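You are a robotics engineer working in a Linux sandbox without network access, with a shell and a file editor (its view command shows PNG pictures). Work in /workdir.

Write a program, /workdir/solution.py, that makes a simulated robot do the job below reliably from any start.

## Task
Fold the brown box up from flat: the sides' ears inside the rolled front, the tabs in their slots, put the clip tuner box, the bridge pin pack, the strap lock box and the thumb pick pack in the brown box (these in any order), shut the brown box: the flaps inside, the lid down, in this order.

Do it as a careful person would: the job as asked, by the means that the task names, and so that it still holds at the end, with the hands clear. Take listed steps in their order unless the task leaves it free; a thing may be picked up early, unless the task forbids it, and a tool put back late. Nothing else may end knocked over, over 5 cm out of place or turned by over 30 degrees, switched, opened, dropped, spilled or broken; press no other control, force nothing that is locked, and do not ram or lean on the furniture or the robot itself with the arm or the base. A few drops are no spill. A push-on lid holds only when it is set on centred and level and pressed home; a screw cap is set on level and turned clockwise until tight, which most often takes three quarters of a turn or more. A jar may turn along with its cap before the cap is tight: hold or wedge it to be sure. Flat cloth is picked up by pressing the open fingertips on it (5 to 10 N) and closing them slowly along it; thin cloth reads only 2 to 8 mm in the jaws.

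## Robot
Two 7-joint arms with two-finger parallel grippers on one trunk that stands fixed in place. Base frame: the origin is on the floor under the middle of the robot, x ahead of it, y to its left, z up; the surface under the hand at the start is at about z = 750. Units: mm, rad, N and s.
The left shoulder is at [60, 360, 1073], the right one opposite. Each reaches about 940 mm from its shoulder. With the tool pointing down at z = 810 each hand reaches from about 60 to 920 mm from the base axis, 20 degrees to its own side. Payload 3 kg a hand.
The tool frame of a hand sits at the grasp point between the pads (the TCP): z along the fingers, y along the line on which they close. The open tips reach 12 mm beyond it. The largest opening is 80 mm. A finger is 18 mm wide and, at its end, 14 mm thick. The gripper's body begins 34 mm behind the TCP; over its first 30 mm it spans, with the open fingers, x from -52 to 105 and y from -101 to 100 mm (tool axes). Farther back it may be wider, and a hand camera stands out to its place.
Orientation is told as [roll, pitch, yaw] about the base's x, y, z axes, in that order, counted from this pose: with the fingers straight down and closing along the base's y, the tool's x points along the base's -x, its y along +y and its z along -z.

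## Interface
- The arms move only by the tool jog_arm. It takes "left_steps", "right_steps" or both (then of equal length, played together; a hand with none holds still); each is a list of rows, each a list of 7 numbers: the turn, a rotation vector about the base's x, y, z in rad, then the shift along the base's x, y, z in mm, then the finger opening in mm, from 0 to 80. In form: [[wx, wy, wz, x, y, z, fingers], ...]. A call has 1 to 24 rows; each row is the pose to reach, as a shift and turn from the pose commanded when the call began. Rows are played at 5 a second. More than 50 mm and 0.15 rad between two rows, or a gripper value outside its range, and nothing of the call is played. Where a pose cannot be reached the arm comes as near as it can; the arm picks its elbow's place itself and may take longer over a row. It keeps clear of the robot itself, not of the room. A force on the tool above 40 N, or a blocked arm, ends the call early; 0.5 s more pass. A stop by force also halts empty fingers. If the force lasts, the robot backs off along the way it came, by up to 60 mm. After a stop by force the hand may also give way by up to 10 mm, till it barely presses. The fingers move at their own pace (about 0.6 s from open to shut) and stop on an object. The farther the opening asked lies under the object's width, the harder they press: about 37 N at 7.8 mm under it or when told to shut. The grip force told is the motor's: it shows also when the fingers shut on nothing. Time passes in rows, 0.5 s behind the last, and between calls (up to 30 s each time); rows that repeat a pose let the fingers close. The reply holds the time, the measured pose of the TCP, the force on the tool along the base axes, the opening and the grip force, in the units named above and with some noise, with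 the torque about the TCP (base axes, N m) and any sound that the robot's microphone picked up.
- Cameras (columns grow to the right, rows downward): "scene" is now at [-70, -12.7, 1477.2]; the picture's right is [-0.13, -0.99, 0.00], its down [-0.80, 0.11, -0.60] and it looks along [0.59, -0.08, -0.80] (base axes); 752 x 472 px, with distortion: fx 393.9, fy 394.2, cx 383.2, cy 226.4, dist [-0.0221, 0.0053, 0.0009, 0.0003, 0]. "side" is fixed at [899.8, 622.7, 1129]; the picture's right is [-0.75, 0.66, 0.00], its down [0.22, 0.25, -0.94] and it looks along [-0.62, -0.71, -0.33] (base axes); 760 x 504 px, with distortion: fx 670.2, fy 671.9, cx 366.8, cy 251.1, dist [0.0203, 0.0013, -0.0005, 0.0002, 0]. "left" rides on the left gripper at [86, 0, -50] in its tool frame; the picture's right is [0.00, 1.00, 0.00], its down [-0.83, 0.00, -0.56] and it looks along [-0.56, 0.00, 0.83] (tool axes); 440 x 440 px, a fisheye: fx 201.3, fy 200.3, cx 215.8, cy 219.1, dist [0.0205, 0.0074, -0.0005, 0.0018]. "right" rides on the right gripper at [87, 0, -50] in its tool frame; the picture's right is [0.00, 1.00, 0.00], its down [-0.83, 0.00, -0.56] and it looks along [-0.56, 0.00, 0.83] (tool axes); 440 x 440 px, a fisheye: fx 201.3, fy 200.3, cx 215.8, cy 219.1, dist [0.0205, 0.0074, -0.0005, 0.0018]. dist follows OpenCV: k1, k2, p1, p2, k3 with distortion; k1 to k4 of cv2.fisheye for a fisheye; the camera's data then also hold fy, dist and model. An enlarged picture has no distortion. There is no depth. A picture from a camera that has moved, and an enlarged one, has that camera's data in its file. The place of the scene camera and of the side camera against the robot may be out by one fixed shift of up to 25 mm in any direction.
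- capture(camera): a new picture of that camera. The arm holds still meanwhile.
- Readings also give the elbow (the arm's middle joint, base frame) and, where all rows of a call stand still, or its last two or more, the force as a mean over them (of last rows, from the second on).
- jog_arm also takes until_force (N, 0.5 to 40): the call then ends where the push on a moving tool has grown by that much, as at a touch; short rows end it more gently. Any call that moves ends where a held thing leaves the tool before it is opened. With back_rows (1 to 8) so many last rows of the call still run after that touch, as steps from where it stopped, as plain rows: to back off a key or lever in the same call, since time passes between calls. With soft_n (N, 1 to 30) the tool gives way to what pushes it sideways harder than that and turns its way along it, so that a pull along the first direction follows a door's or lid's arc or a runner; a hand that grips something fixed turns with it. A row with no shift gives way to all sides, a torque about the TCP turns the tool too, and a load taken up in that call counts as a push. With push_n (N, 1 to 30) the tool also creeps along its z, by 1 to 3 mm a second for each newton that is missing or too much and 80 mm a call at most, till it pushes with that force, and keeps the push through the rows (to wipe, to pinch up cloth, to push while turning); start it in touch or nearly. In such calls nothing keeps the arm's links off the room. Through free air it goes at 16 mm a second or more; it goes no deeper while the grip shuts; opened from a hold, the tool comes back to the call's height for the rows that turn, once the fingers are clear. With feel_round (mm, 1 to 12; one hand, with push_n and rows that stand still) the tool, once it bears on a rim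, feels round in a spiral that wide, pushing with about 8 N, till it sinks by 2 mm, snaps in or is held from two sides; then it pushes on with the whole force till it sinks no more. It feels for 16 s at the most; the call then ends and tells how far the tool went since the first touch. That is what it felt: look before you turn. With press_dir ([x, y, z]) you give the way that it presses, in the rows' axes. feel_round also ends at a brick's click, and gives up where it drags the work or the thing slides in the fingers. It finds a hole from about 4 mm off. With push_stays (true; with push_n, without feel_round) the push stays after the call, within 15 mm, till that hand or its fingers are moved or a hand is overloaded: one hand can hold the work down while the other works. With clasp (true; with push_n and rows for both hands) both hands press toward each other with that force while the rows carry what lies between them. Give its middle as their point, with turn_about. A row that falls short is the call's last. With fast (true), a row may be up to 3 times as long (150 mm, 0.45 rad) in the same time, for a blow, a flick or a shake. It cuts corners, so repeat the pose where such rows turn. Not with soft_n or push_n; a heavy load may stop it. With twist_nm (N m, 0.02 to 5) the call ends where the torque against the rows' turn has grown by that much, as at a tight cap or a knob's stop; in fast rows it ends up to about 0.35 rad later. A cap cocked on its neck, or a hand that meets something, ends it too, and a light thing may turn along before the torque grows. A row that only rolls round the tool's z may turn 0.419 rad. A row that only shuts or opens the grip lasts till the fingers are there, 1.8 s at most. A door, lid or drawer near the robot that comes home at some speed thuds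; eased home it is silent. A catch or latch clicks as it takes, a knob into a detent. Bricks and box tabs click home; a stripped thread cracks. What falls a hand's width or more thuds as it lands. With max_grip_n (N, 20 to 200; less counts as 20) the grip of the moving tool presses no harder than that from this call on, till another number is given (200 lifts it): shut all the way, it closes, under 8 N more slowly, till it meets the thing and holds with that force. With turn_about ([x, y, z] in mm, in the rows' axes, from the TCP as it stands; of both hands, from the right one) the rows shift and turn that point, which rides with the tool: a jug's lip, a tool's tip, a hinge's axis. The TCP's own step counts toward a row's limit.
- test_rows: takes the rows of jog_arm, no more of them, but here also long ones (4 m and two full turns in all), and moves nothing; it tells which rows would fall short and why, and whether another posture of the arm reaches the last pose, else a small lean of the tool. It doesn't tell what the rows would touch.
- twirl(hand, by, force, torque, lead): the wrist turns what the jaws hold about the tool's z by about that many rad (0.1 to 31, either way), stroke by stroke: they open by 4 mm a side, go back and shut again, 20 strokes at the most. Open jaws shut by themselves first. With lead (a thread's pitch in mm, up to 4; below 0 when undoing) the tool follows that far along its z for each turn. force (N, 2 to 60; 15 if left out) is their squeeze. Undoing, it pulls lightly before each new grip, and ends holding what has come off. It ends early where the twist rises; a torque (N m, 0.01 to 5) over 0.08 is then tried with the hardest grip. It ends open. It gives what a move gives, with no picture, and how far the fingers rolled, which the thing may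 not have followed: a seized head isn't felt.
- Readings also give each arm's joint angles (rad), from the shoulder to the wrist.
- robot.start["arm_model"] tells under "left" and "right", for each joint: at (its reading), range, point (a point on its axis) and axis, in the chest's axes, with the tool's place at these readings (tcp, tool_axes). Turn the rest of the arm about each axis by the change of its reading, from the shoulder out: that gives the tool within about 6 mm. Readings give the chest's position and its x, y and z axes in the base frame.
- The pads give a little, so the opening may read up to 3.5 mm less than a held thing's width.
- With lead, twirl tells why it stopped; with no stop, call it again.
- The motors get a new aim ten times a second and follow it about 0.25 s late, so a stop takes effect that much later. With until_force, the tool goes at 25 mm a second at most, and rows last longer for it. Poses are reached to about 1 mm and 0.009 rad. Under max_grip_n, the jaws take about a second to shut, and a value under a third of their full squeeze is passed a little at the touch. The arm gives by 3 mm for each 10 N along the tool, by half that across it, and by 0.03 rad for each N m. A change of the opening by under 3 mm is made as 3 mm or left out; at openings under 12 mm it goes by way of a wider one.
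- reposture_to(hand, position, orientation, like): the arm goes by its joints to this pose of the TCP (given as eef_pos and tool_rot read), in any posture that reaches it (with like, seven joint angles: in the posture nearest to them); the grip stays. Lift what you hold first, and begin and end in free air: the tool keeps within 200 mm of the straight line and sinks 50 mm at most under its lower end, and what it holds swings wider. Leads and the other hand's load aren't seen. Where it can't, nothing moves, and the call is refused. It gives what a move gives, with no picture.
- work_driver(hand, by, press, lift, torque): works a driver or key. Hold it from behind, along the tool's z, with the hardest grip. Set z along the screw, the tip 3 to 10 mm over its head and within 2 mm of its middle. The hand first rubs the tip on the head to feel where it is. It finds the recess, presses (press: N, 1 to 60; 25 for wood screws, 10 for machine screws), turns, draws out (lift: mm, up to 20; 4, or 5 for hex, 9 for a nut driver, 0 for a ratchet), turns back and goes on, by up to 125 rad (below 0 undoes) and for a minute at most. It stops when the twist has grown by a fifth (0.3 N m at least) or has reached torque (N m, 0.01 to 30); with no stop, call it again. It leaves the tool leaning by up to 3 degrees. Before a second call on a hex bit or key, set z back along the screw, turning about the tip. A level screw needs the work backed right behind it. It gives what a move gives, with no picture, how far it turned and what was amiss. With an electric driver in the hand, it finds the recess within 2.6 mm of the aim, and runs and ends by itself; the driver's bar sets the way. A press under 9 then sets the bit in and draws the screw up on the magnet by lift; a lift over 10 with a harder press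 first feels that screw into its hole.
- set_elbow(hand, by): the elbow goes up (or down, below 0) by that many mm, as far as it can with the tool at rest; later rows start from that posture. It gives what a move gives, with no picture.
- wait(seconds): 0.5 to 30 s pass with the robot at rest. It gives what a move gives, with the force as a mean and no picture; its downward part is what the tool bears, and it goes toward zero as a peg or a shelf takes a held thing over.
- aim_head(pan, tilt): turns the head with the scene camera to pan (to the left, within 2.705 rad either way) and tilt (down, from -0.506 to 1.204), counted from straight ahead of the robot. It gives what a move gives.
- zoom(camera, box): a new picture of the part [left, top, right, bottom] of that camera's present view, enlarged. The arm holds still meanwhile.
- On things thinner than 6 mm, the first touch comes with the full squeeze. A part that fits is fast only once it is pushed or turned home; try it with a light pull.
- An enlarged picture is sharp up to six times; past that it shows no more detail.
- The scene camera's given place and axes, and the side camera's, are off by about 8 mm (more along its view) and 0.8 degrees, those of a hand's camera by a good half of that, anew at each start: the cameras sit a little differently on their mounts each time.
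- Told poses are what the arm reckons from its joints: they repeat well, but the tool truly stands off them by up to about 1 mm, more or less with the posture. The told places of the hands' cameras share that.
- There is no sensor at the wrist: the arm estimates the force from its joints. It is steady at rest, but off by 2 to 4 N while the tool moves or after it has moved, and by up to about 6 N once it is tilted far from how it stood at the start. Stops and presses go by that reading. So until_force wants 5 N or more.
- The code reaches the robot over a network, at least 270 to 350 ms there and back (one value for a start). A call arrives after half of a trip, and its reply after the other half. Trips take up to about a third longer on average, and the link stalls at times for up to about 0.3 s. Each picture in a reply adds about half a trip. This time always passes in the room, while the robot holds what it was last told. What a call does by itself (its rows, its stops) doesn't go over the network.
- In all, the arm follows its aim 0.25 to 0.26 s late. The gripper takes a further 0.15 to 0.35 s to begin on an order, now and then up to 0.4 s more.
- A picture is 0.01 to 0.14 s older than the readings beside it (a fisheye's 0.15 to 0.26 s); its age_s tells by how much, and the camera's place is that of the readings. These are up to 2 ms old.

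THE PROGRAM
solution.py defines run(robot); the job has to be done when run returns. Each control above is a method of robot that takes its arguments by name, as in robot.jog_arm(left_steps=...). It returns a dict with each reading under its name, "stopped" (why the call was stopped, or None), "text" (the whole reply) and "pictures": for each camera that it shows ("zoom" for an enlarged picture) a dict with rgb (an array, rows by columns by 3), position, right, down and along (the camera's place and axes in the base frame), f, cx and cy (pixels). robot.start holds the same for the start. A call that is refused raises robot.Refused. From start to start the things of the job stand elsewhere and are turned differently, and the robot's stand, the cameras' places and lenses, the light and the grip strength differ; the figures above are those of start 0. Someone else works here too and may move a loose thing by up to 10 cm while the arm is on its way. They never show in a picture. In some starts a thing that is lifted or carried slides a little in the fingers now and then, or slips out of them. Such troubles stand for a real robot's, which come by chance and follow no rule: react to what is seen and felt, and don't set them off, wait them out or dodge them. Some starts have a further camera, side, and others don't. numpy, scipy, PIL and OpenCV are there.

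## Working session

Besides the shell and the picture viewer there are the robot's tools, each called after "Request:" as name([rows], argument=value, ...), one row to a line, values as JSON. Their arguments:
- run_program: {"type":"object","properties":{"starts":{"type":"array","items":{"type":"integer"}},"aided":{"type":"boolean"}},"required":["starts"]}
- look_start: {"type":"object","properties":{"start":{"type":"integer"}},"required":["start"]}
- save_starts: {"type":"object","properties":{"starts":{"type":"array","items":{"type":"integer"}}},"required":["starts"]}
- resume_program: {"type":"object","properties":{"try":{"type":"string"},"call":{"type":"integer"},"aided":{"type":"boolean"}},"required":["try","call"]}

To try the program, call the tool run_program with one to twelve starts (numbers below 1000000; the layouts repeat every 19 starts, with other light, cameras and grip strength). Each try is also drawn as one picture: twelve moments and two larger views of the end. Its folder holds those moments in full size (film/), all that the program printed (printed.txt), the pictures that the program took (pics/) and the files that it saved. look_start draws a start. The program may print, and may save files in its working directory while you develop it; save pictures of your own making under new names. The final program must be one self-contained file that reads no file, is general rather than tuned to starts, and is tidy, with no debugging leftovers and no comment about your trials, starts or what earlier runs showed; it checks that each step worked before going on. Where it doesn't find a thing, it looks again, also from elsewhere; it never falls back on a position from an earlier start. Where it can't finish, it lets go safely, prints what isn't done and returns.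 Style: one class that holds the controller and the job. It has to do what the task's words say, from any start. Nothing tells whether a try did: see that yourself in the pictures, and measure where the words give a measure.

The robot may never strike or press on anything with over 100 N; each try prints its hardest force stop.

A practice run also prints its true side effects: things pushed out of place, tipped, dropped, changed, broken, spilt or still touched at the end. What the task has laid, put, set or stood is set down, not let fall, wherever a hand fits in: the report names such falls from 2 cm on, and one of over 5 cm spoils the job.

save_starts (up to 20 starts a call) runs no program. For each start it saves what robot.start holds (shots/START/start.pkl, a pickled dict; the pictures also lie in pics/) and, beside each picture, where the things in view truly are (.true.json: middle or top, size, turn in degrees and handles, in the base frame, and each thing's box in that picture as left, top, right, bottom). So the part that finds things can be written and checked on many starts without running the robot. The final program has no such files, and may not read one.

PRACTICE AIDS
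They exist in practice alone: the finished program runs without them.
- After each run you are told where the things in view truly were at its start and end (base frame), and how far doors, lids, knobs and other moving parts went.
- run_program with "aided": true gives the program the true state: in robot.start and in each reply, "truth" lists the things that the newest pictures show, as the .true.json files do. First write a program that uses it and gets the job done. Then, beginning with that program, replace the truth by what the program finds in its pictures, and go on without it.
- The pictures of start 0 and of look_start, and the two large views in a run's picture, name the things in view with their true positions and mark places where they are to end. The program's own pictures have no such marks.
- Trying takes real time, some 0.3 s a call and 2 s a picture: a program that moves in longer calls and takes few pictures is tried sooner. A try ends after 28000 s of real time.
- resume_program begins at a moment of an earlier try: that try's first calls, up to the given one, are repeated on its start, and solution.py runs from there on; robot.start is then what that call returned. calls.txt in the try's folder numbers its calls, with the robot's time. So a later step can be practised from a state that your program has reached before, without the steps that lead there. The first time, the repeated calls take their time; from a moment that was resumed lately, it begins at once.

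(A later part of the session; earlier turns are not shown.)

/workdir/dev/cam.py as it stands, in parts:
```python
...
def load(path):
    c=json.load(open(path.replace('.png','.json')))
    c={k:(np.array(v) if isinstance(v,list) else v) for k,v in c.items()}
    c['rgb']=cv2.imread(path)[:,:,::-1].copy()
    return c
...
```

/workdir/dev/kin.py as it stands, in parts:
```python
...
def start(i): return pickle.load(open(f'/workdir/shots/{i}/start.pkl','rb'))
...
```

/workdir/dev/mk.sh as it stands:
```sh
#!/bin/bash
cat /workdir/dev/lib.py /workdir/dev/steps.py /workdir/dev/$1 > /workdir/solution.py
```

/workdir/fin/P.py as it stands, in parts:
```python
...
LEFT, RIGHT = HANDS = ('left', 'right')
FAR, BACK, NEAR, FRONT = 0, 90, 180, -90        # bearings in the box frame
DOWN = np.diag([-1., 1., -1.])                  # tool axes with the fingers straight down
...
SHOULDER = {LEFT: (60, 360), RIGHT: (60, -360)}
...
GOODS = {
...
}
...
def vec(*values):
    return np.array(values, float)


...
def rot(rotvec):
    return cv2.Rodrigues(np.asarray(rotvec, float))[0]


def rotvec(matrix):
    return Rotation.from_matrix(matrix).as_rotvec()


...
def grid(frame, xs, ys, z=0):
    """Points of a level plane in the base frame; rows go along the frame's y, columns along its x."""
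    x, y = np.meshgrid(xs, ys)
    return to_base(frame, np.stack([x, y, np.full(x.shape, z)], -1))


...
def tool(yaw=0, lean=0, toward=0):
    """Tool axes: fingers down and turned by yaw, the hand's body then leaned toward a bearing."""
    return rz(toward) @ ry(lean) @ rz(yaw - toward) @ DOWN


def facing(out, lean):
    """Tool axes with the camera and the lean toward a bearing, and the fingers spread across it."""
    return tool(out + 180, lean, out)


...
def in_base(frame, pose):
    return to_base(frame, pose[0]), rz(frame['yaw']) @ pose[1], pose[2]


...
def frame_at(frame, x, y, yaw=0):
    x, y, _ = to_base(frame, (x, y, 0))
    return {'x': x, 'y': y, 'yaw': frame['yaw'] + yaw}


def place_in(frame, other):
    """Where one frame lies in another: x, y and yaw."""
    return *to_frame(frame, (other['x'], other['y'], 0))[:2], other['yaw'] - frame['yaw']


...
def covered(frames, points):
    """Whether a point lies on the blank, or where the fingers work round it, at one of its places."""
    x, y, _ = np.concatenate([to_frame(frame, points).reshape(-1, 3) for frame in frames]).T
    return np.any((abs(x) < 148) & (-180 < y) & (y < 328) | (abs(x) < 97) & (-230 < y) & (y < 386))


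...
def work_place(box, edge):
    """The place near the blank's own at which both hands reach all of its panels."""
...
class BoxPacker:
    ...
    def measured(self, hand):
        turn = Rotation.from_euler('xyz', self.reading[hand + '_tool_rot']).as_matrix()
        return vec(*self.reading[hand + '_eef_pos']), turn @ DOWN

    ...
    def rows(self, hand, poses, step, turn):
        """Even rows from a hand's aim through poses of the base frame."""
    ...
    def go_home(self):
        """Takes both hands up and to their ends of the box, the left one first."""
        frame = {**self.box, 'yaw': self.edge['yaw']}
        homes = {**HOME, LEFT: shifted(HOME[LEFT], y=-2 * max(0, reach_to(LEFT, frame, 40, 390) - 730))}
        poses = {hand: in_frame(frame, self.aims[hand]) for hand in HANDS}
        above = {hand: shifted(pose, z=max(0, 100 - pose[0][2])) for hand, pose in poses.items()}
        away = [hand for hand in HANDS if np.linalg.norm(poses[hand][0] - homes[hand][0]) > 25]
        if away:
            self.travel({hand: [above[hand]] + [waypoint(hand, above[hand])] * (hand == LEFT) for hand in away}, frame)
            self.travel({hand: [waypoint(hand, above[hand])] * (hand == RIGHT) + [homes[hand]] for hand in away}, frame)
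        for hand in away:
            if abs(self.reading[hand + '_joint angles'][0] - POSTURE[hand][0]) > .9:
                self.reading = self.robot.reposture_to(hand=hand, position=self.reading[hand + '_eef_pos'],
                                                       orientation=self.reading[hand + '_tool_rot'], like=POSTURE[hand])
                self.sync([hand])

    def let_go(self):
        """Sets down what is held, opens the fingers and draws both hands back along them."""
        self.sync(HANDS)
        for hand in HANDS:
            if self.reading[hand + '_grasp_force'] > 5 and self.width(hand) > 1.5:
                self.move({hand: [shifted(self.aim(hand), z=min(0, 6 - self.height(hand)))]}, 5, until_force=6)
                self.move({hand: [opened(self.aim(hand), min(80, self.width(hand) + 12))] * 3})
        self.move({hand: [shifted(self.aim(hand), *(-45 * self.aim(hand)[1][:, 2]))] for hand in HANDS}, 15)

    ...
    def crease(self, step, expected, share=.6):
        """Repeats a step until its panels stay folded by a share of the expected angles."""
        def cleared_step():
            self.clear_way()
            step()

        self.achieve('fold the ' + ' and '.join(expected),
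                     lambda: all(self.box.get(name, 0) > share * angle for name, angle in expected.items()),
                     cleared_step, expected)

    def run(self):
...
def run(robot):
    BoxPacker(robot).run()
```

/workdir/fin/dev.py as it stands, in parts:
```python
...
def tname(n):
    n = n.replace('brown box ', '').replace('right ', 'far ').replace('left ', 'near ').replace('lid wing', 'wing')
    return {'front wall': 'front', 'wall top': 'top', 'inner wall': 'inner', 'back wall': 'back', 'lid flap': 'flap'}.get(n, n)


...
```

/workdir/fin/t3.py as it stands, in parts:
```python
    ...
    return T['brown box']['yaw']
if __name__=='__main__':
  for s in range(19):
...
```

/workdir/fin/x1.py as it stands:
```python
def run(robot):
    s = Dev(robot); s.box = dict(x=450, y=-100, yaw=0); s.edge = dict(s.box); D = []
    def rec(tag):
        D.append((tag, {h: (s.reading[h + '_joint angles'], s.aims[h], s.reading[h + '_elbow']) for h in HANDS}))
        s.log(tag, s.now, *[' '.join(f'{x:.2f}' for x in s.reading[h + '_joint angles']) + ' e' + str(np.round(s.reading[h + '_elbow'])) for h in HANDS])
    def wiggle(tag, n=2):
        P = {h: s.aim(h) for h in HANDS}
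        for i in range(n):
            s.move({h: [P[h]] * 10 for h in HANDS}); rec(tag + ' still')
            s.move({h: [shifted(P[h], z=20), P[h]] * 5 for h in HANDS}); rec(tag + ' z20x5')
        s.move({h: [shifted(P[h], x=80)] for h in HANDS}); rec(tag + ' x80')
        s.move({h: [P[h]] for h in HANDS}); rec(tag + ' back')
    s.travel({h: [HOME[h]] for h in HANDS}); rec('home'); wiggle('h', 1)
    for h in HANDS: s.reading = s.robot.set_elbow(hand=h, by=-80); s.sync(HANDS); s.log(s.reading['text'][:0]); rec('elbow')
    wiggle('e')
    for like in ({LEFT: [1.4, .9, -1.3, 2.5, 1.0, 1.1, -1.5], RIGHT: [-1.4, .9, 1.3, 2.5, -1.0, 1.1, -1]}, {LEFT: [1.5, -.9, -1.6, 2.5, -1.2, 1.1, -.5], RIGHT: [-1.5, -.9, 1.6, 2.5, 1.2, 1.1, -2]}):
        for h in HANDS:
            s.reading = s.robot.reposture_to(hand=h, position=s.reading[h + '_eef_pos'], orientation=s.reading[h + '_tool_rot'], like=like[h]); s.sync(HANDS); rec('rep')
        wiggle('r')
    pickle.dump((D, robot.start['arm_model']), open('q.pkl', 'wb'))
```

View /tmp/v.png

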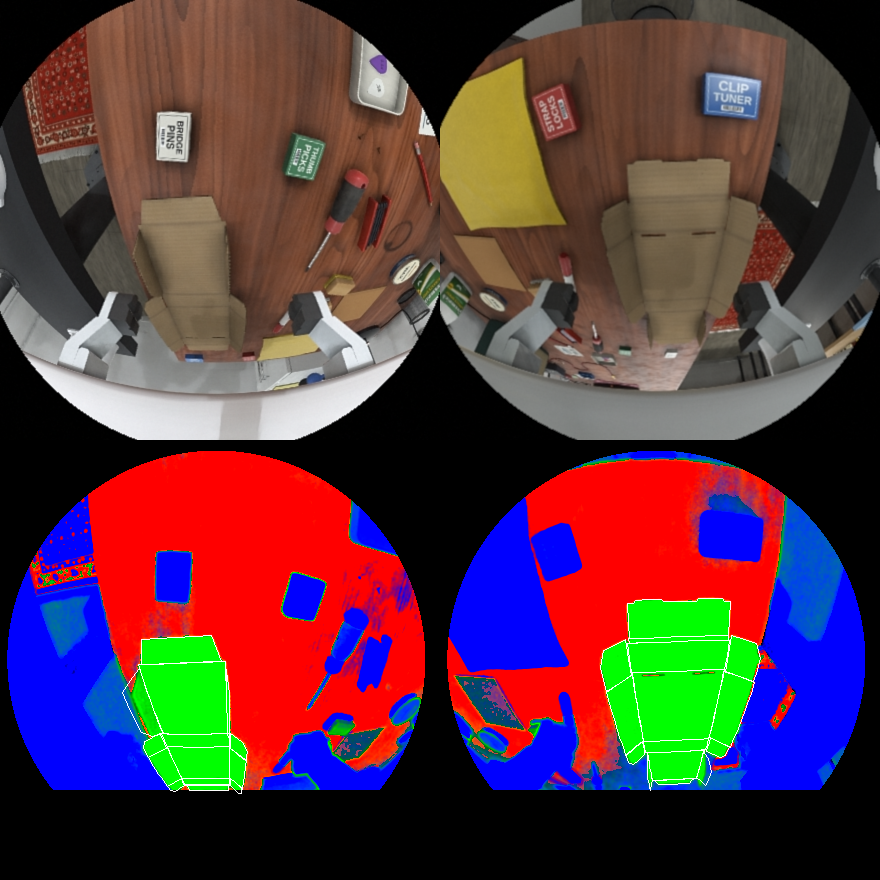

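```bash
cd /workdir/fin; cat > ksim.py <<'E'
"""offline kinematic run of the job: joint margins and arm-arm clearance per step"""
import pickle,glob,json,sys,traceback,importlib
import numpy as np,cv2
import P
from P import *
S0=pickle.load(open('/workdir/shots/0/start.pkl','rb'))
EDGE={0:317,1:368,2:290,3:305,4:262,5:217,6:317,7:254,8:358,9:437,10:224,11:311,12:236,13:287,14:263,15:354,17:212,18:231}
class Arm:
    def __init__(s,h):
        s.h=h;m=S0['arm_model'][h];s.rng=np.array(m['range']);g=-1 if h==LEFT else 1;y=SHOULDER[h][1]
        s.pt=vec((60,y,1073),(60,y,1073),(60,y,1389),(142.5,y,1389),(60,y,1773),(60,y,1773),(-28,y,1880));s.ax=vec((0,0,g),(0,1,0),(0,0,g),(0,1,0),(0,0,g),(0,1,0),(0,0,g));s.tcp=vec(-28,y,1980)
        # capsules: link index (after which joint), ends in the zero pose, radius
        C=[(2,(60,0,1169),(60,0,1319),60),(3,(142,-60,1389),(142,60,1389),60),(4,(60,0,1463),(60,0,1563),60),(4,(60,70,1573),(60,90,1713),28),(5,(60,-10,1773),(60,80,1773),50),
           (6,(-28,0,1720),(-28,0,1860),44),(6,(-28,-75,1915),(-28,75,1915),30),(6,(20,0,1905),(70,0,1915),18),(0,(60,0,750),(60,0,1073),70),(1,(60,-60,1073),(60,60,1073),60)]
        s.caps=[(k,np.linspace(vec(*a),vec(*b),5)+(0,y,0),r) for k,a,b,r in C];s.rad=np.repeat([c[2] for c in s.caps],5)
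    def fk(s,q,full=False):
        R=np.eye(3);t=np.zeros(3);O=[];Z=[];F=[]
        for k in range(7):
            O.append(R@s.pt[k]+t);Z.append(R@s.ax[k]);Q=cv2.Rodrigues(s.ax[k]*q[k])[0];t=t+R@(s.pt[k]-Q@s.pt[k]);R=R@Q;F.append((R,t))
        if full: return np.vstack([p@F[k][0].T+F[k][1] for k,p,r in s.caps]),O[3]
        p=R@s.tcp+t;O=np.array(O);Z=np.array(Z);d=(p-O)/300
        return p,R,np.vstack([Z[:,1]*d[:,2]-Z[:,2]*d[:,1],Z[:,2]*d[:,0]-Z[:,0]*d[:,2],Z[:,0]*d[:,1]-Z[:,1]*d[:,0],Z.T])
    def ik(s,q,p,R,n=40,like=None):
        q=np.array(q,float)
        for i in range(n):
            a,Q,J=s.fk(q);e=np.r_[(p-a)/300,cv2.Rodrigues(R@Q.T)[0][:,0]];k=np.linalg.norm(e)
            if k<2e-3 and like is None: break
            for _ in range(2):
                H=J.T@np.linalg.inv(J@J.T+1e-3*np.eye(6));d=H@(e*min(1,.12/k))
                if like is not None and i<n-8: d+=.3*(np.eye(7)-H@J)@(like-q)
                hit=(q+d<s.rng[:,0])|(q+d>s.rng[:,1])
                if not hit.any(): break
                J=J*~hit
            q=np.clip(q+d,*s.rng.T)
        return q,k
ARM={h:Arm(h) for h in HANDS}
def clearance(q):
    a,b=(ARM[h].fk(q[h],True)[0] for h in HANDS);D=np.linalg.norm(a[:,None]-b[None],axis=2)-ARM[LEFT].rad[:,None]-ARM[RIGHT].rad[None]
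    return D.min()
def own(h,q):
    a=ARM[h].fk(q,True)[0];r=ARM[h].rad;return (np.linalg.norm(a[20:40,None]-a[None,40:],axis=2)-r[20:40,None]-r[None,40:]).min()
class Fake:
    class Refused(Exception): pass
    def __init__(s,S):
        s.q={h:np.array(S[h+'_joint angles']) for h in HANDS};s.cmd={h:ARM[h].fk(s.q[h])[:2] for h in HANDS};s.w={h:80 for h in HANDS};s.t=0;s.start=s.reply();s.stat={};s.tag='start';s.nrep=0
    def reply(s):
        r={'stopped':None,'text':'','heard':'click, click'}
        for h in HANDS:
            p,R=s.cmd[h];r.update({h+'_eef_pos':list(p),h+'_tool_rot':list(Rotation.from_matrix(R@DOWN).as_euler('xyz')),h+'_width':s.w[h],h+'_grasp_force':0,h+'_joint angles':list(s.q[h]),h+'_elbow':list(ARM[h].fk(s.q[h],True)[1])})
        return r
    def note(s,err):
        d=s.stat.setdefault(s.tag,{'arms':(999,),'l':(9,),'r':(9,),'own':(999,),'err':(0,),'sing':(9,)});ln=[f.lineno for f in traceback.extract_stack() if f.filename.endswith('P.py') and f.name not in('play','move','travel','enter','grip','release','skim')][-1]
        d['arms']=min(d['arms'],(round(clearance(s.q)),ln))
        for h in HANDS:
            m=np.minimum(s.q[h]-ARM[h].rng[:,0],ARM[h].rng[:,1]-s.q[h]);d[h[0]]=min(d[h[0]],(round(m.min(),2),int(m.argmin()+1),ln));d['own']=min(d['own'],(round(own(h,s.q[h])),h[0],ln));d['sing']=min(d['sing'],(round(s.q[h][5],2),h[0],ln))
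        d['err']=max(d['err'],(round(err*300),ln))
    def jog_arm(s,**k):
        c=dict(s.cmd);rows={h:k[h+'_steps'] for h in HANDS if h+'_steps' in k};n=len(list(rows.values())[0]);s.t+=.85+.2*n;assert n<=24
        last={h:np.zeros(7) for h in rows}
        for i in range(n):
            e=0;moved=False
            for h in rows:
                r=np.array(rows[h][i]);f=3 if k.get('fast') else 1
                assert np.linalg.norm((r-last[h])[3:6])<=50*f and np.linalg.norm(rotvec(rot(r[:3])@rot(last[h][:3]).T))<=.15*f and 0<=r[6]<=80
                moved|=np.abs(r-last[h])[:6].max()>1e-6;last[h]=r
                s.cmd[h]=c[h][0]+r[3:6],rot(r[:3])@c[h][1];s.w[h]=r[6];s.q[h],x=ARM[h].ik(s.q[h],*s.cmd[h]);e=max(e,x)
            if moved: s.note(e)
        return s.reply()
    def reposture_to(s,hand,position,orientation,like):
        s.cmd[hand]=vec(*position),Rotation.from_euler('xyz',orientation).as_matrix()@DOWN;s.q[hand],e=ARM[hand].ik(like,*s.cmd[hand],60,np.array(like));s.t+=4;s.nrep+=1;s.note(e);return s.reply()
class Dry(BoxPacker):
    def __init__(s,n):
        s.S=pickle.load(open(f'/workdir/shots/{n}/start.pkl','rb'));super().__init__(Fake(s.S));s.n=n;s.fw=None
    def survey(s):
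        n=s.n;T={t['name']:t for f in glob.glob(f'/workdir/shots/{n}/pics/*.true.json') for t in json.load(open(f))['things']};f=lambda t:dict(x=t['centre'][0],y=t['centre'][1],yaw=t['yaw'])
        s.box=f(T['brown box']);s.edge=dict(x=EDGE[n],y=s.box['y'],yaw=0) if n in EDGE else frame_at(dict(x=0,y=0,yaw=-44.5),278,398)
        s.true={g:f(T[g]) for g in GOODS};s.goods=dict(s.true);s.work=work_place(s.box,s.edge);s.go_home()
    def look(s,e): s.box.update(e);s.robot.t+=2.5
    def view(s,h): s.robot.t+=.6
    def spot(s,name,*a): s.goods[name]=s.true[name];return True
    def width(s,h): return getattr(s,'fw',None) or 3
    def height(s,h): return .5
    def free_spot(s,good,way):
        spots=[frame_at(s.edge,x,y) for x in range(50,260,15) for y in range(-600,750,15)]
        for spot in sorted(spots,key=lambda p:np.hypot(*place_in(good,p)[:2])):
            patch=grid(spot,np.arange(-32,33,8),np.arange(-44,45,8))
            if not covered(way,patch) and all(np.hypot(*place_in(spot,g)[:2])>75 for g in s.true.values()): return spot
    def carry(s,name,target,floor=0):
        s.fw=GOODS[name][2];tag=s.robot.tag;s.robot.tag=tag if floor else 'park';h=super().carry(name,target,floor);s.fw=None;s.robot.tag=tag
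        s.true[name]={**target,'yaw':target['yaw']+90*(GOODS[name][2]==GOODS[name][0][0])};return h
    def achieve(s,what,done,step,expected=None,attempts=3):
        s.robot.tag=('pack' if 'pack' in what else what.replace('fold the ','').replace('the ','')[:14])+str(list((expected or {'':''}).values())[0]);super().achieve(what,done,step,expected,attempts)
def one(n,verbose=False):
    j=Dry(n);j.run();o=[]
    for tag,d in j.robot.stat.items():
        bad={k:v for k,v in d.items() if verbose or {'arms':v[0]<ARMS,'l':v[0]<.08,'r':v[0]<.08,'own':v[0]<25,'err':v[0]>2,'sing':v[0]<.12}[k]}
        if bad: o.append(tag+': '+' '.join(k+'='+','.join(map(str,v)) for k,v in bad.items()))
    return f"{n} work({j.work['x']:.0f},{j.work['y']:.0f}) t={j.robot.t:.0f} rep={j.robot.nrep}\n   "+'\n   '.join(o)
ARMS=25
if __name__=='__main__':
    import multiprocessing as mp
    v='-v' in sys.argv;L=[int(a) for a in sys.argv[1:] if a!='-v'] or range(19)
    with mp.Pool(2) as p:
        for r in p.starmap(one,[(n,v) for n in L]): print(r)
E
cat > /tmp/c.py <<'E'
import sys;sys.path.insert(0,'/workdir/fin')
from ksim import *
def case(box,L,R,ql,qr,tag):
    q={}
    for h,(p,A),q0 in((LEFT,L,ql),(RIGHT,R,qr)):
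        q[h],e=ARM[h].ik(q0,*in_base(box,(vec(*p),A,0))[:2]);print(np.round(q[h],1),round(e,3),np.round(ARM[h].fk(q[h],True)[1]),end=' ')
    print(tag,round(clearance(q)))
F=facing(FAR,16)
case(dict(x=480,y=-86,yaw=2.7),((28,37,17),F),((-53,-7,38),facing(NEAR,21)),[.5,.7,.2,1.8,0,.8,-2.4],[-1.8,-.5,2.5,2.7,-.2,-.2,.9],'hit')
case(dict(x=513,y=-86,yaw=4.4),((27,37,17),F),((-56,-8,40),facing(NEAR,21)),[.5,.8,.2,1.7,0,.9,-2.4],[.1,.4,.4,2.4,-1.7,.3,1.9],'hit')
case(dict(x=543,y=-81,yaw=9),((28,36,17),F),((-50,-8,37),facing(NEAR,21)),[.5,.8,.2,1.6,0,.9,-2.4],[.2,.5,.2,2.3,-1.6,.2,1.8],'hit')
case(dict(x=432,y=-172,yaw=2),((28.4,36.3,17),F),((-42.4,-8.5,27),facing(NEAR,21)),[.2,.8,.7,1.7,-.436,.9,-2.1],[-.5,-.8,1.7,3,2.05,.63,-.4],'ok')
case(dict(x=432,y=-172,yaw=2),((32,263,17),F),((-46.4,218,21.7),facing(NEAR,21)),[-.2,.4,.7,2.3,-.314,.64,-2.4],[-.7,-.9,2,2.5,1.44,.46,.3],'ok')
case(dict(x=445,y=-155,yaw=3),((1.8,60.5,75.7),tool(0,17,BACK)),((0,-92,66),facing(FRONT,12)),[.2,.3,.6,2.3,.57,.26,.1],[-2.1,-.6,2.3,2.3,1.17,.56,-2.5],'touch')
E
python3 /tmp/c.py; time python3 ksim.py 0 1 -v
```

```text
[ 0.5  0.7  0.2  1.8  0.   0.8 -2.4] 0.0 [ 294.  216. 1250.] [-1.8 -0.5  2.5  2.7 -0.2 -0.2  0.9] 0.0 [ 154. -173. 1324.] hit 64
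[ 0.5  0.8  0.2  1.7  0.   0.9 -2.4] 0.0 [ 305.  216. 1235.] [ 0.1  0.4  0.4  2.4 -1.7  0.3  2. ] 0.0 [ 259. -314. 1328.] hit 66
[ 0.5  0.8  0.2  1.6  0.   0.9 -2.4] 0.0 [ 313.  219. 1223.] [ 0.2  0.5  0.2  2.3 -1.6  0.2  1.8] 0.001 [ 269. -300. 1317.] hit 61
[ 0.3  1.   0.7  1.7 -0.4  0.9 -2. ] 0.0 [ 331.  232. 1202.] [-0.9 -1.1  2.   2.7  2.1  0.7 -0.7] 0.001 [ -64.  -76. 1176.] ok 53
[-0.1  0.6  0.6  2.3 -0.4  0.6 -2.3] 0.0 [ 300.  341. 1294.] [-0.9 -1.1  2.1  2.3  1.4  0.5  0.1] 0.0 [ -58.  -77. 1187.] ok 60
[0.6 0.5 0.3 2.2 0.3 0.2 0.6] 0.0 [ 229.  217. 1313.] [-1.8 -0.3  2.2  2.6  1.1  0.5 -2.3] 0.0 [ 163. -235. 1357.] touch 48
0 work(430,-164) t=543 rep=4
   start: arms=406,671 l=0.58,4,671 r=0.49,4,671 own=250,r,671 err=0,671 sing=0.68,r,671
   park: arms=409,1091 l=0.17,4,1091 r=0.49,4,1091 own=140,l,1105 err=0,1128 sing=0.06,l,1111
   bring blank to: arms=328,878 l=0.22,4,670 r=0.3,4,671 own=154,l,670 err=1,670 sing=0.17,r,878
   near side44: arms=82,914 l=0.4,4,671 r=0.02,4,912 own=47,r,912 err=1,915 sing=-0.53,r,913
   push blank bac: arms=226,670 l=0.4,4,670 r=0.06,4,898 own=58,r,898 err=0,900 sing=-0.4,r,899
   far side16: arms=85,928 l=0.46,4,671 r=0.06,4,670 own=60,r,926 err=0,931 sing=-0.49,r,928
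   far side50: arms=73,952 l=0.46,4,671 r=0.03,3,951 own=123,r,671 err=0,956 sing=-0.26,r,951
   far wing18: arms=104,928 l=0.46,4,671 r=0.07,4,926 own=63,r,926 err=0,931 sing=-0.49,r,928
   near wing18: arms=100,928 l=0.06,4,926 r=0.37,4,671 own=66,l,926 err=1,930 sing=0.12,l,927
   near wing and 88: arms=44,952 l=0.46,4,671 r=0.27,4,948 own=133,r,948 err=1,954 sing=0.23,r,952
   near side and 82: arms=40,952 l=0.46,4,671 r=0.03,4,948 own=51,r,948 err=1,954 sing=0.07,r,948
   near front ear84: arms=61,982 l=0.45,4,671 r=0.01,4,982 own=-13,r,982 err=1,982 sing=0.13,r,982
   front18: arms=130,1008 l=0.46,4,671 r=0.27,4,671 own=151,r,670 err=1,1008 sing=0.07,l,1006
   roll front in90: arms=14,1037 l=0.44,4,671 r=0.27,4,1027 own=142,r,1029 err=1,1034 sing=0.09,r,1054
   near back ear 85: arms=37,982 l=0.33,4,670 r=0.26,4,670 own=118,r,980 err=1,982 sing=-0.17,l,982
   flap62: arms=139,1073 l=0.3,4,670 r=0.23,4,670 own=106,r,1066 err=0,1073 sing=0.11,l,1073
   pack: arms=25,1120 l=0.24,4,1091 r=0.16,4,1120 own=109,r,1120 err=1,1091 sing=0.12,r,1111
   raise lid12: arms=122,1178 l=0.31,4,1175 r=0.37,4,671 own=144,l,1175 err=1,1175 sing=0.02,l,1176
   shut lid89: arms=58,1196 l=0.34,4,1195 r=0.25,4,670 own=148,l,1195 err=1,1205 sing=0.19,l,1201
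1 work(473,-80) t=508 rep=6
   start: arms=319,670 l=0.53,4,671 r=0.54,4,670 own=231,r,670 err=0,674 sing=0.69,l,671
   bring blank to: arms=388,670 l=0.47,4,671 r=0.5,4,671 own=210,r,671 err=1,874 sing=0.27,l,878
   near side44: arms=74,914 l=0.47,4,671 r=0.02,3,913 own=111,r,671 err=1,671 sing=-0.41,r,913
   push blank bac: arms=190,899 l=0.47,4,670 r=0.35,3,900 own=153,r,671 err=0,900 sing=-0.07,r,899
   far side16: arms=69,928 l=0.51,4,671 r=0.24,3,928 own=148,r,671 err=1,928 sing=-0.16,r,928
   far side50: arms=63,952 l=0.51,4,671 r=0.17,7,951 own=204,r,948 err=1,956 sing=0.37,r,951
   far wing18: arms=61,928 l=0.51,4,671 r=0.33,3,928 own=148,r,671 err=1,928 sing=-0.17,r,928
   near wing18: arms=100,928 l=0.04,4,670 r=0.53,4,671 own=105,l,670 err=1,930 sing=0.01,l,927
   near wing and 88: arms=41,952 l=0.51,4,671 r=0.06,7,951 own=194,r,671 err=1,671 sing=0.55,l,948
   near side and 82: arms=40,952 l=0.51,4,671 r=0.0,7,951 own=101,r,948 err=1,954 sing=-0.19,r,952
   near front ear84: arms=61,982 l=0.44,4,670 r=0.09,4,982 own=73,r,982 err=1,982 sing=-0.1,r,982
   front18: arms=194,1008 l=0.51,4,671 r=0.38,4,670 own=172,r,670 err=1,1006 sing=0.05,r,1007
   roll front in90: arms=15,1037 l=0.51,4,671 r=0.38,4,1027 own=165,r,1029 err=1,1037 sing=0.15,r,1034
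   near back ear 85: arms=37,982 l=0.26,4,670 r=0.51,4,671 own=154,l,982 err=1,982 sing=0.07,l,982
   flap62: arms=163,1073 l=0.36,4,670 r=0.41,4,670 own=165,l,1069 err=1,1067 sing=0.1,r,1066
   pack: arms=62,1120 l=0.34,4,1091 r=0.43,4,1120 own=186,l,1105 err=1,1128 sing=0.16,l,1111
   raise lid12: arms=143,1178 l=0.38,4,670 r=0.54,4,671 own=177,l,1175 err=1,1176 sing=0.18,r,1175
   shut lid89: arms=51,1197 l=0.4,4,1195 r=0.41,4,670 own=175,l,1196 err=1,1205 sing=0.2,r,1202
real	0m10.493s
user	0m18.217s
sys	0m0.697s
```

```bash
cd /workdir/fin; ls -la; cat mk.sh; wc -l *.py
```

```text
total 180
drwxr-xr-x 3 agent agent  4096 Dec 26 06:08 .
drwxr-xr-x 8 agent agent  4096 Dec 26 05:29 ..
-rw-r--r-- 1 agent agent 61513 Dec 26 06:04 P.py
-rw-r--r-- 1 agent agent  8294 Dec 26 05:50 dev.py
-rw-r--r-- 1 agent agent  3937 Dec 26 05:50 geo.py
-rw-r--r-- 1 agent agent 35499 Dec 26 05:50 job.py
-rw-r--r-- 1 agent agent  7402 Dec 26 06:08 ksim.py
-rwxr-xr-x 1 agent agent   359 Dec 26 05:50 mk.sh
drwxr-xr-x 2 agent agent  4096 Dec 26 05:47 old
-rw-r--r-- 1 agent agent  7182 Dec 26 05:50 pose.py
-rw-r--r-- 1 agent agent 14895 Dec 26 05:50 see.py
-rw-r--r-- 1 agent agent  1847 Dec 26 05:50 show.py
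-rw-r--r-- 1 agent agent  1880 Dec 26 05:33 t3.py
-rw-r--r-- 1 agent agent   815 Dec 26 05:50 t5.py
-rw-r--r-- 1 agent agent  1483 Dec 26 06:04 x1.py
#!/bin/bash
# mk.sh            -> final program;  mk.sh dev ["python lines"] -> with the logging subclass
cd /workdir/fin; cat geo.py see.py pose.py job.py > P.py
if [ "$1" = dev ]; then (cat P.py dev.py; echo "$2") > ../solution.py; else cp P.py ../solution.py; fi
python3 -c "import ast;ast.parse(open('/workdir/solution.py').read())"; wc -l ../solution.py
  1210 P.py
   155 dev.py
    95 geo.py
   648 job.py
   104 ksim.py
   173 pose.py
   294 see.py
    30 show.py
    23 t3.py
     9 t5.py
    21 x1.py
  2762 total
```

```bash
cd /workdir/fin; cat geo.py; cat pose.py
```

```text
"""Folds a mailer box up from flat, packs four small goods into it and shuts it.

Box frame: origin under the middle of the box's floor, +y toward the lid, +x away from
the robot ("far"), z up from the bench.  Lengths are in mm, angles in degrees.
A pose is (position of the TCP, tool axes, finger opening).
"""
from contextlib import suppress
from functools import partial

import cv2
import numpy as np
from scipy.spatial.transform import Rotation

LEFT, RIGHT = HANDS = ('left', 'right')
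FAR, BACK, NEAR, FRONT = 0, 90, 180, -90        # bearings in the box frame
DOWN = np.diag([-1., 1., -1.])                  # tool axes with the fingers straight down
UP = np.array([0., 0., 1.])

# The blank: hinge lines, panel depths and half the thickness of the board.
SIDE_X, WING_X, EAR_Y = 68.6, 64.5, 88.2
FRONT_Y, TOP_Y, INNER_Y, BACK_Y, LID_Y, FLAP_Y = -91.7, -141.6, -148.5, 91.7, 141.6, 314.5
SIDE_D, WING_D, HALF = 49.4, 40.5, 1.4

BENCH_Z = 750
SHOULDER = {LEFT: (60, 360), RIGHT: (60, -360)}
POSTURE = {LEFT: [-.4, -.2, .7, 2.6, .2, .7, -1.4], RIGHT: [-.7, -.2, .7, 2.6, .3, .7, -1.8]}
HOOKING_X = 92                                  # box to bench's edge while the near side overhangs

# name: (length, width, height), colour against white, size along y in the box, place in the box
GOODS = {
    'clip tuner box': ((62, 45, 18), (-.24, -.31), 45, (-22.5, -31.5)),
    'bridge pin pack': ((55, 36, 16), (0, .02), 55, (35.5, -26.5)),
    'thumb pick pack': ((50, 40, 17), (-.22, .12), 50, (-33, 36.5)),
    'strap lock box': ((56, 42, 18), (.48, .02), 42, (25, 42)),
}

# Colours as log ratios (red/green, green/blue), and how far each camera may sit off its told place.
WOOD, CARD_FROM_WOOD, WHITE_FROM_CARD = (.46, .31), (-.28, -.02), (-.15, -.26)
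CAMERA_ERROR = {'scene': np.array([16, 16, 18, .8, .8, .8]),
                LEFT: np.array([4, 4, 7, .5, .5, .5]), RIGHT: np.array([4, 4, 7, .5, .5, .5])}


def mirrored(half):
    return half + [(-x, y) for x, y in half[::-1]]


# name: (parent, point on the hinge, hinge axis, outline when flat)
PANELS = {
    'floor': (None, (0, 0), (1, 0), mirrored([(SIDE_X, FRONT_Y), (SIDE_X, BACK_Y)])),
    'front': ('floor', (0, FRONT_Y), (-1, 0), mirrored([(69, TOP_Y), (69, FRONT_Y)])),
    'top': ('front', (0, TOP_Y), (-1, 0), mirrored([(67, INNER_Y), (67, TOP_Y)])),
    'inner': ('top', (0, INNER_Y), (-1, 0), mirrored(
        [(20, -197), (22, -200.5), (53, -200.5), (55, -197), (63, -197), (66, INNER_Y)])),
    'back': ('floor', (0, BACK_Y), (1, 0), mirrored([(68, BACK_Y), (68, LID_Y)])),
    'lid': ('back', (0, LID_Y), (1, 0), mirrored([(WING_X, LID_Y), (WING_X, FLAP_Y)])),
    'flap': ('lid', (0, FLAP_Y), (1, 0), mirrored([(59, FLAP_Y), (47.5, 356)])),
}
for name, g in (('far', 1), ('near', -1)):
    PANELS[name + ' side'] = ('floor', (g * SIDE_X, 0), (0, -g), [
        (g * x, y) for x, y in ((SIDE_X, -88), (118, -88), (118, 88), (SIDE_X, 88))])
    PANELS[name + ' wing'] = ('lid', (g * WING_X, 0), (0, -g), [
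        (g * x, y) for x, y in ((WING_X, 147.6), (73, 149.6), (82, 155.6), (89.6, 164.2), (98, 178),
                                (105.4, 193.6), (105.4, 291.2), (WING_X, 307.8))])
    for end, f, tip in ((' front ear', -1, 149), (' back ear', 1, 145.5)):
        PANELS[name + end] = (name + ' side', (0, f * EAR_Y), (f, 0), [
            (g * x, f * y) for x, y in ((71.5, EAR_Y), (116.5, EAR_Y), (116.5, tip - 20),
                                        (106.5, tip), (71.5, tip))])


def vec(*values):
    return np.array(values, float)


def cos_sin(angle):
    return np.cos(np.radians(angle)), np.sin(np.radians(angle))


def rot(rotvec):
    return cv2.Rodrigues(np.asarray(rotvec, float))[0]


def rotvec(matrix):
    return Rotation.from_matrix(matrix).as_rotvec()


def rx(angle):
    return rot((np.radians(angle), 0, 0))


def ry(angle):
    return rot((0, np.radians(angle), 0))


def rz(angle):
    return rot((0, 0, np.radians(angle)))


# ---------------------------------------------------------------- poses of a hand

def tool(yaw=0, lean=0, toward=0):
    """Tool axes: fingers down and turned by yaw, the hand's body then leaned toward a bearing."""
    return rz(toward) @ ry(lean) @ rz(yaw - toward) @ DOWN


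def facing(out, lean):
    """Tool axes with the camera and the lean toward a bearing, and the fingers spread across it."""
    return tool(out + 180, lean, out)


def yaw_and_lean(hand, axes):
    """Tool axes as a yaw within the wrist's range and a lean as a rotation vector."""
    axis = np.cross(-UP, axes[:, 2])
    lean = axis * np.arctan2(np.linalg.norm(axis), -axes[2, 2]) / (np.linalg.norm(axis) + 1e-12)
    upright, lowest = rot(-lean) @ axes @ DOWN, -115 if hand == RIGHT else -255
    return (np.degrees(np.arctan2(upright[1, 0], upright[0, 0])) - lowest) % 360 + lowest, lean


def at(point, axes, spot, opening):
    """The pose that puts a spot of the tool at a point."""
    return vec(*point) - axes @ spot, axes, opening


def tips(x, y, out, lean, opening, z):
    """The pose with the fingertips over a point and their lowest edge at height z."""
    return at((x, y, z + 7 * cos_sin(lean)[1]), facing(out, lean), (0, 0, 12), opening)


def pressing(pin):
    """Poses that pin board to the bench with about 20 N; pin gives the pose for a height."""
    return [pin(2 * HALF + z) for z in (12, 4, 1, -3.6, -7.2, -7.2)]


def against(hinge, out, angle, depth, lean, opening, overlap=14, bite=3.5, floor=1.5, flip=False):
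    """The pose with the fingers' sides on the outer face of a panel that rises at an angle.

    The tips reach past the panel's edge by overlap, press in by bite and stay above floor.
    With flip, the camera is on the panel's side of the hand.
    """
    outward, (c, s), (cl, sl) = vec(*cos_sin(out), 0), cos_sin(angle), cos_sin(lean)
    along, normal = c * outward + s * UP, s * outward - c * UP
    finger, across = sl * outward + cl * UP, cl * outward - sl * UP
    if angle < 90 - lean:
        point = hinge + depth * along + HALF * normal - overlap * finger - bite * outward / cl
    else:
        point = hinge + (depth - overlap) * along + (HALF - bite + max(0, -15 * across @ normal)) * normal
    point = point + finger * max(0, floor - (point + 16 * across)[2]) / cl
    return at(point, tool(out if flip else out + 180, lean, out), (8.8 if flip else -8.8, 0, 12), opening)


def shifted(pose, x=0, y=0, z=0):
    return pose[0] + (x, y, z), *pose[1:]


def opened(pose, opening):
    return *pose[:2], opening


def hinged(pose, y, angle, z=HALF):
    """The pose turned about a hinge that runs along x."""
    return (0, y, z) + rx(angle) @ (pose[0] - (0, y, z)), rx(angle) @ pose[1], pose[2]


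def in_base(frame, pose):
    return to_base(frame, pose[0]), rz(frame['yaw']) @ pose[1], pose[2]


def in_frame(frame, pose):
    return to_frame(frame, pose[0]), rz(-frame['yaw']) @ pose[1], pose[2]


def arc(first, last, step=13):
    return np.linspace(first, last, int(np.ceil(abs(last - first) / step)) + 1)


HOME = {LEFT: tips(40, 390, BACK, 0, 80, 180), RIGHT: tips(40, -190, FRONT, 0, 80, 180)}
FRONT_GRIP = vec(0, -88.3, 32), tool(), 0
SIDE_GRIP = vec(69.5, -60, 40), facing(FRONT, 30), 0


def waypoint(hand, pose):
    """An upright pose between a hand's home and a pose, clear of the other hand's way."""
    (x, y, z), axes, opening = pose
    if hand == RIGHT:
        x, y = .6 * vec(x, y) + .4 * HOME[hand][0][:2]
    else:
        x, y = x + 25 * np.sign(x), min(y + 170, HOME[hand][0][1])
    return vec(x, y, max(z, 120) + 20), tool(yaw_and_lean(hand, axes)[0]), opening


def on_flap(pose, flap, lid):
    """A pose on the flat flap, carried along as the flap folds and the lid rises."""
    return hinged(hinged(hinged(pose, FLAP_Y, flap), LID_Y, .35 * lid), BACK_Y, .65 * lid)


def flap_grip(opening=0, back=0):
    return vec(0, FLAP_Y + 27 + back, HALF), rx(-90) @ tool(), opening


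def on_lid(angle, distance, out=0):
    """A point of the lid, at a distance from its hinge, when it has swung up by an angle."""
    wall, along = vec(0, *cos_sin(min(90, .68 * angle))), vec(0, *cos_sin(angle))
    return (0, BACK_Y, HALF) + (LID_Y - BACK_Y) * wall + distance * along + out * vec(0, along[2], -along[1])


# ---------------------------------------------------------------- room on the bench

def frame_at(frame, x, y, yaw=0):
    x, y, _ = to_base(frame, (x, y, 0))
    return {'x': x, 'y': y, 'yaw': frame['yaw'] + yaw}


def place_in(frame, other):
    """Where one frame lies in another: x, y and yaw."""
    return *to_frame(frame, (other['x'], other['y'], 0))[:2], other['yaw'] - frame['yaw']


def reach_to(hand, frame, x=0, y=0):
    return np.linalg.norm(to_base(frame, (x, y, 0))[:2] - SHOULDER[hand])


def covered(frames, points):
    """Whether a point lies on the blank, or where the fingers work round it, at one of its places."""
    x, y, _ = np.concatenate([to_frame(frame, points).reshape(-1, 3) for frame in frames]).T
    return np.any((abs(x) < 148) & (-180 < y) & (y < 328) | (abs(x) < 97) & (-230 < y) & (y < 386))


def slide_plan(box, edge):
    """The blank's places as it is pushed sideways to the edge, and the side to push each end from.

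    Friction acts as if at y = 55 with a radius of gyration of 150.
    """
    x, y, yaw = place_in(edge, frame_at(box, 0, 55))
    push = (x - HOOKING_X) / cos_sin(yaw / 2)[0]
    dx, dy = push * vec(*cos_sin(yaw / 2))
    frames = [frame_at(frame_at(edge, x - k * dx, y - k * dy, (1 - k) * yaw), 0, -55) for k in np.linspace(0, 1, 6)]
    twist = np.radians(yaw) * 150 ** 2
    return frames, {RIGHT: np.copysign(1, 279 * push + twist), LEFT: np.copysign(1, 213 * push - twist)}


def work_place(box, edge):
    """The place near the blank's own at which both hands reach all of its panels."""
    def strain(frame):
        return sum(max(0, excess) for excess in (
            reach_to(LEFT, frame, 108, 38) - 750, reach_to(LEFT, frame, 40, 390) - 720,
            reach_to(RIGHT, frame, 0, 240) - 740, 320 - reach_to(RIGHT, frame, -118, 0)))

    y = place_in(edge, slide_plan(box, edge)[0][-1])[1]
    x = np.clip(430 + to_frame(edge, (0, 0, 0))[0], 105, 165)
    return frame_at(edge, x, y + min(range(-200, 201, 10), key=lambda k: strain(frame_at(edge, x, y + k)) + .1 * abs(k)))


def grip_frame(name, good, yaw):
    """A frame on one of the goods, near a yaw, whose y runs along the size that will lie along the box's y."""
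    size, _, across, _ = GOODS[name]
    return {**good, 'yaw': yaw + (good['yaw'] + 90 * (across == size[0]) - yaw + 90) % 180 - 90}


def over_good(z, opening):
    """In a grip frame, the pose that holds one of the goods at height z."""
    return vec(0, 0, 19 + z), tool(), opening


def finger_room(goods, name):
    """How far the open fingers round one of the goods stay from the others."""
    ys = GOODS[name][2] / 2 + vec(7, 15, 23)
    fingers = grid(grip_frame(name, goods[name], 0), (-9, 0, 9), [*ys, *-ys])
    return min([20] + [np.min(np.max(np.abs(to_frame(good, fingers))[..., :2] - vec(*GOODS[other][0][:2]) / 2, -1))
                       for other, good in goods.items() if other != name])
```

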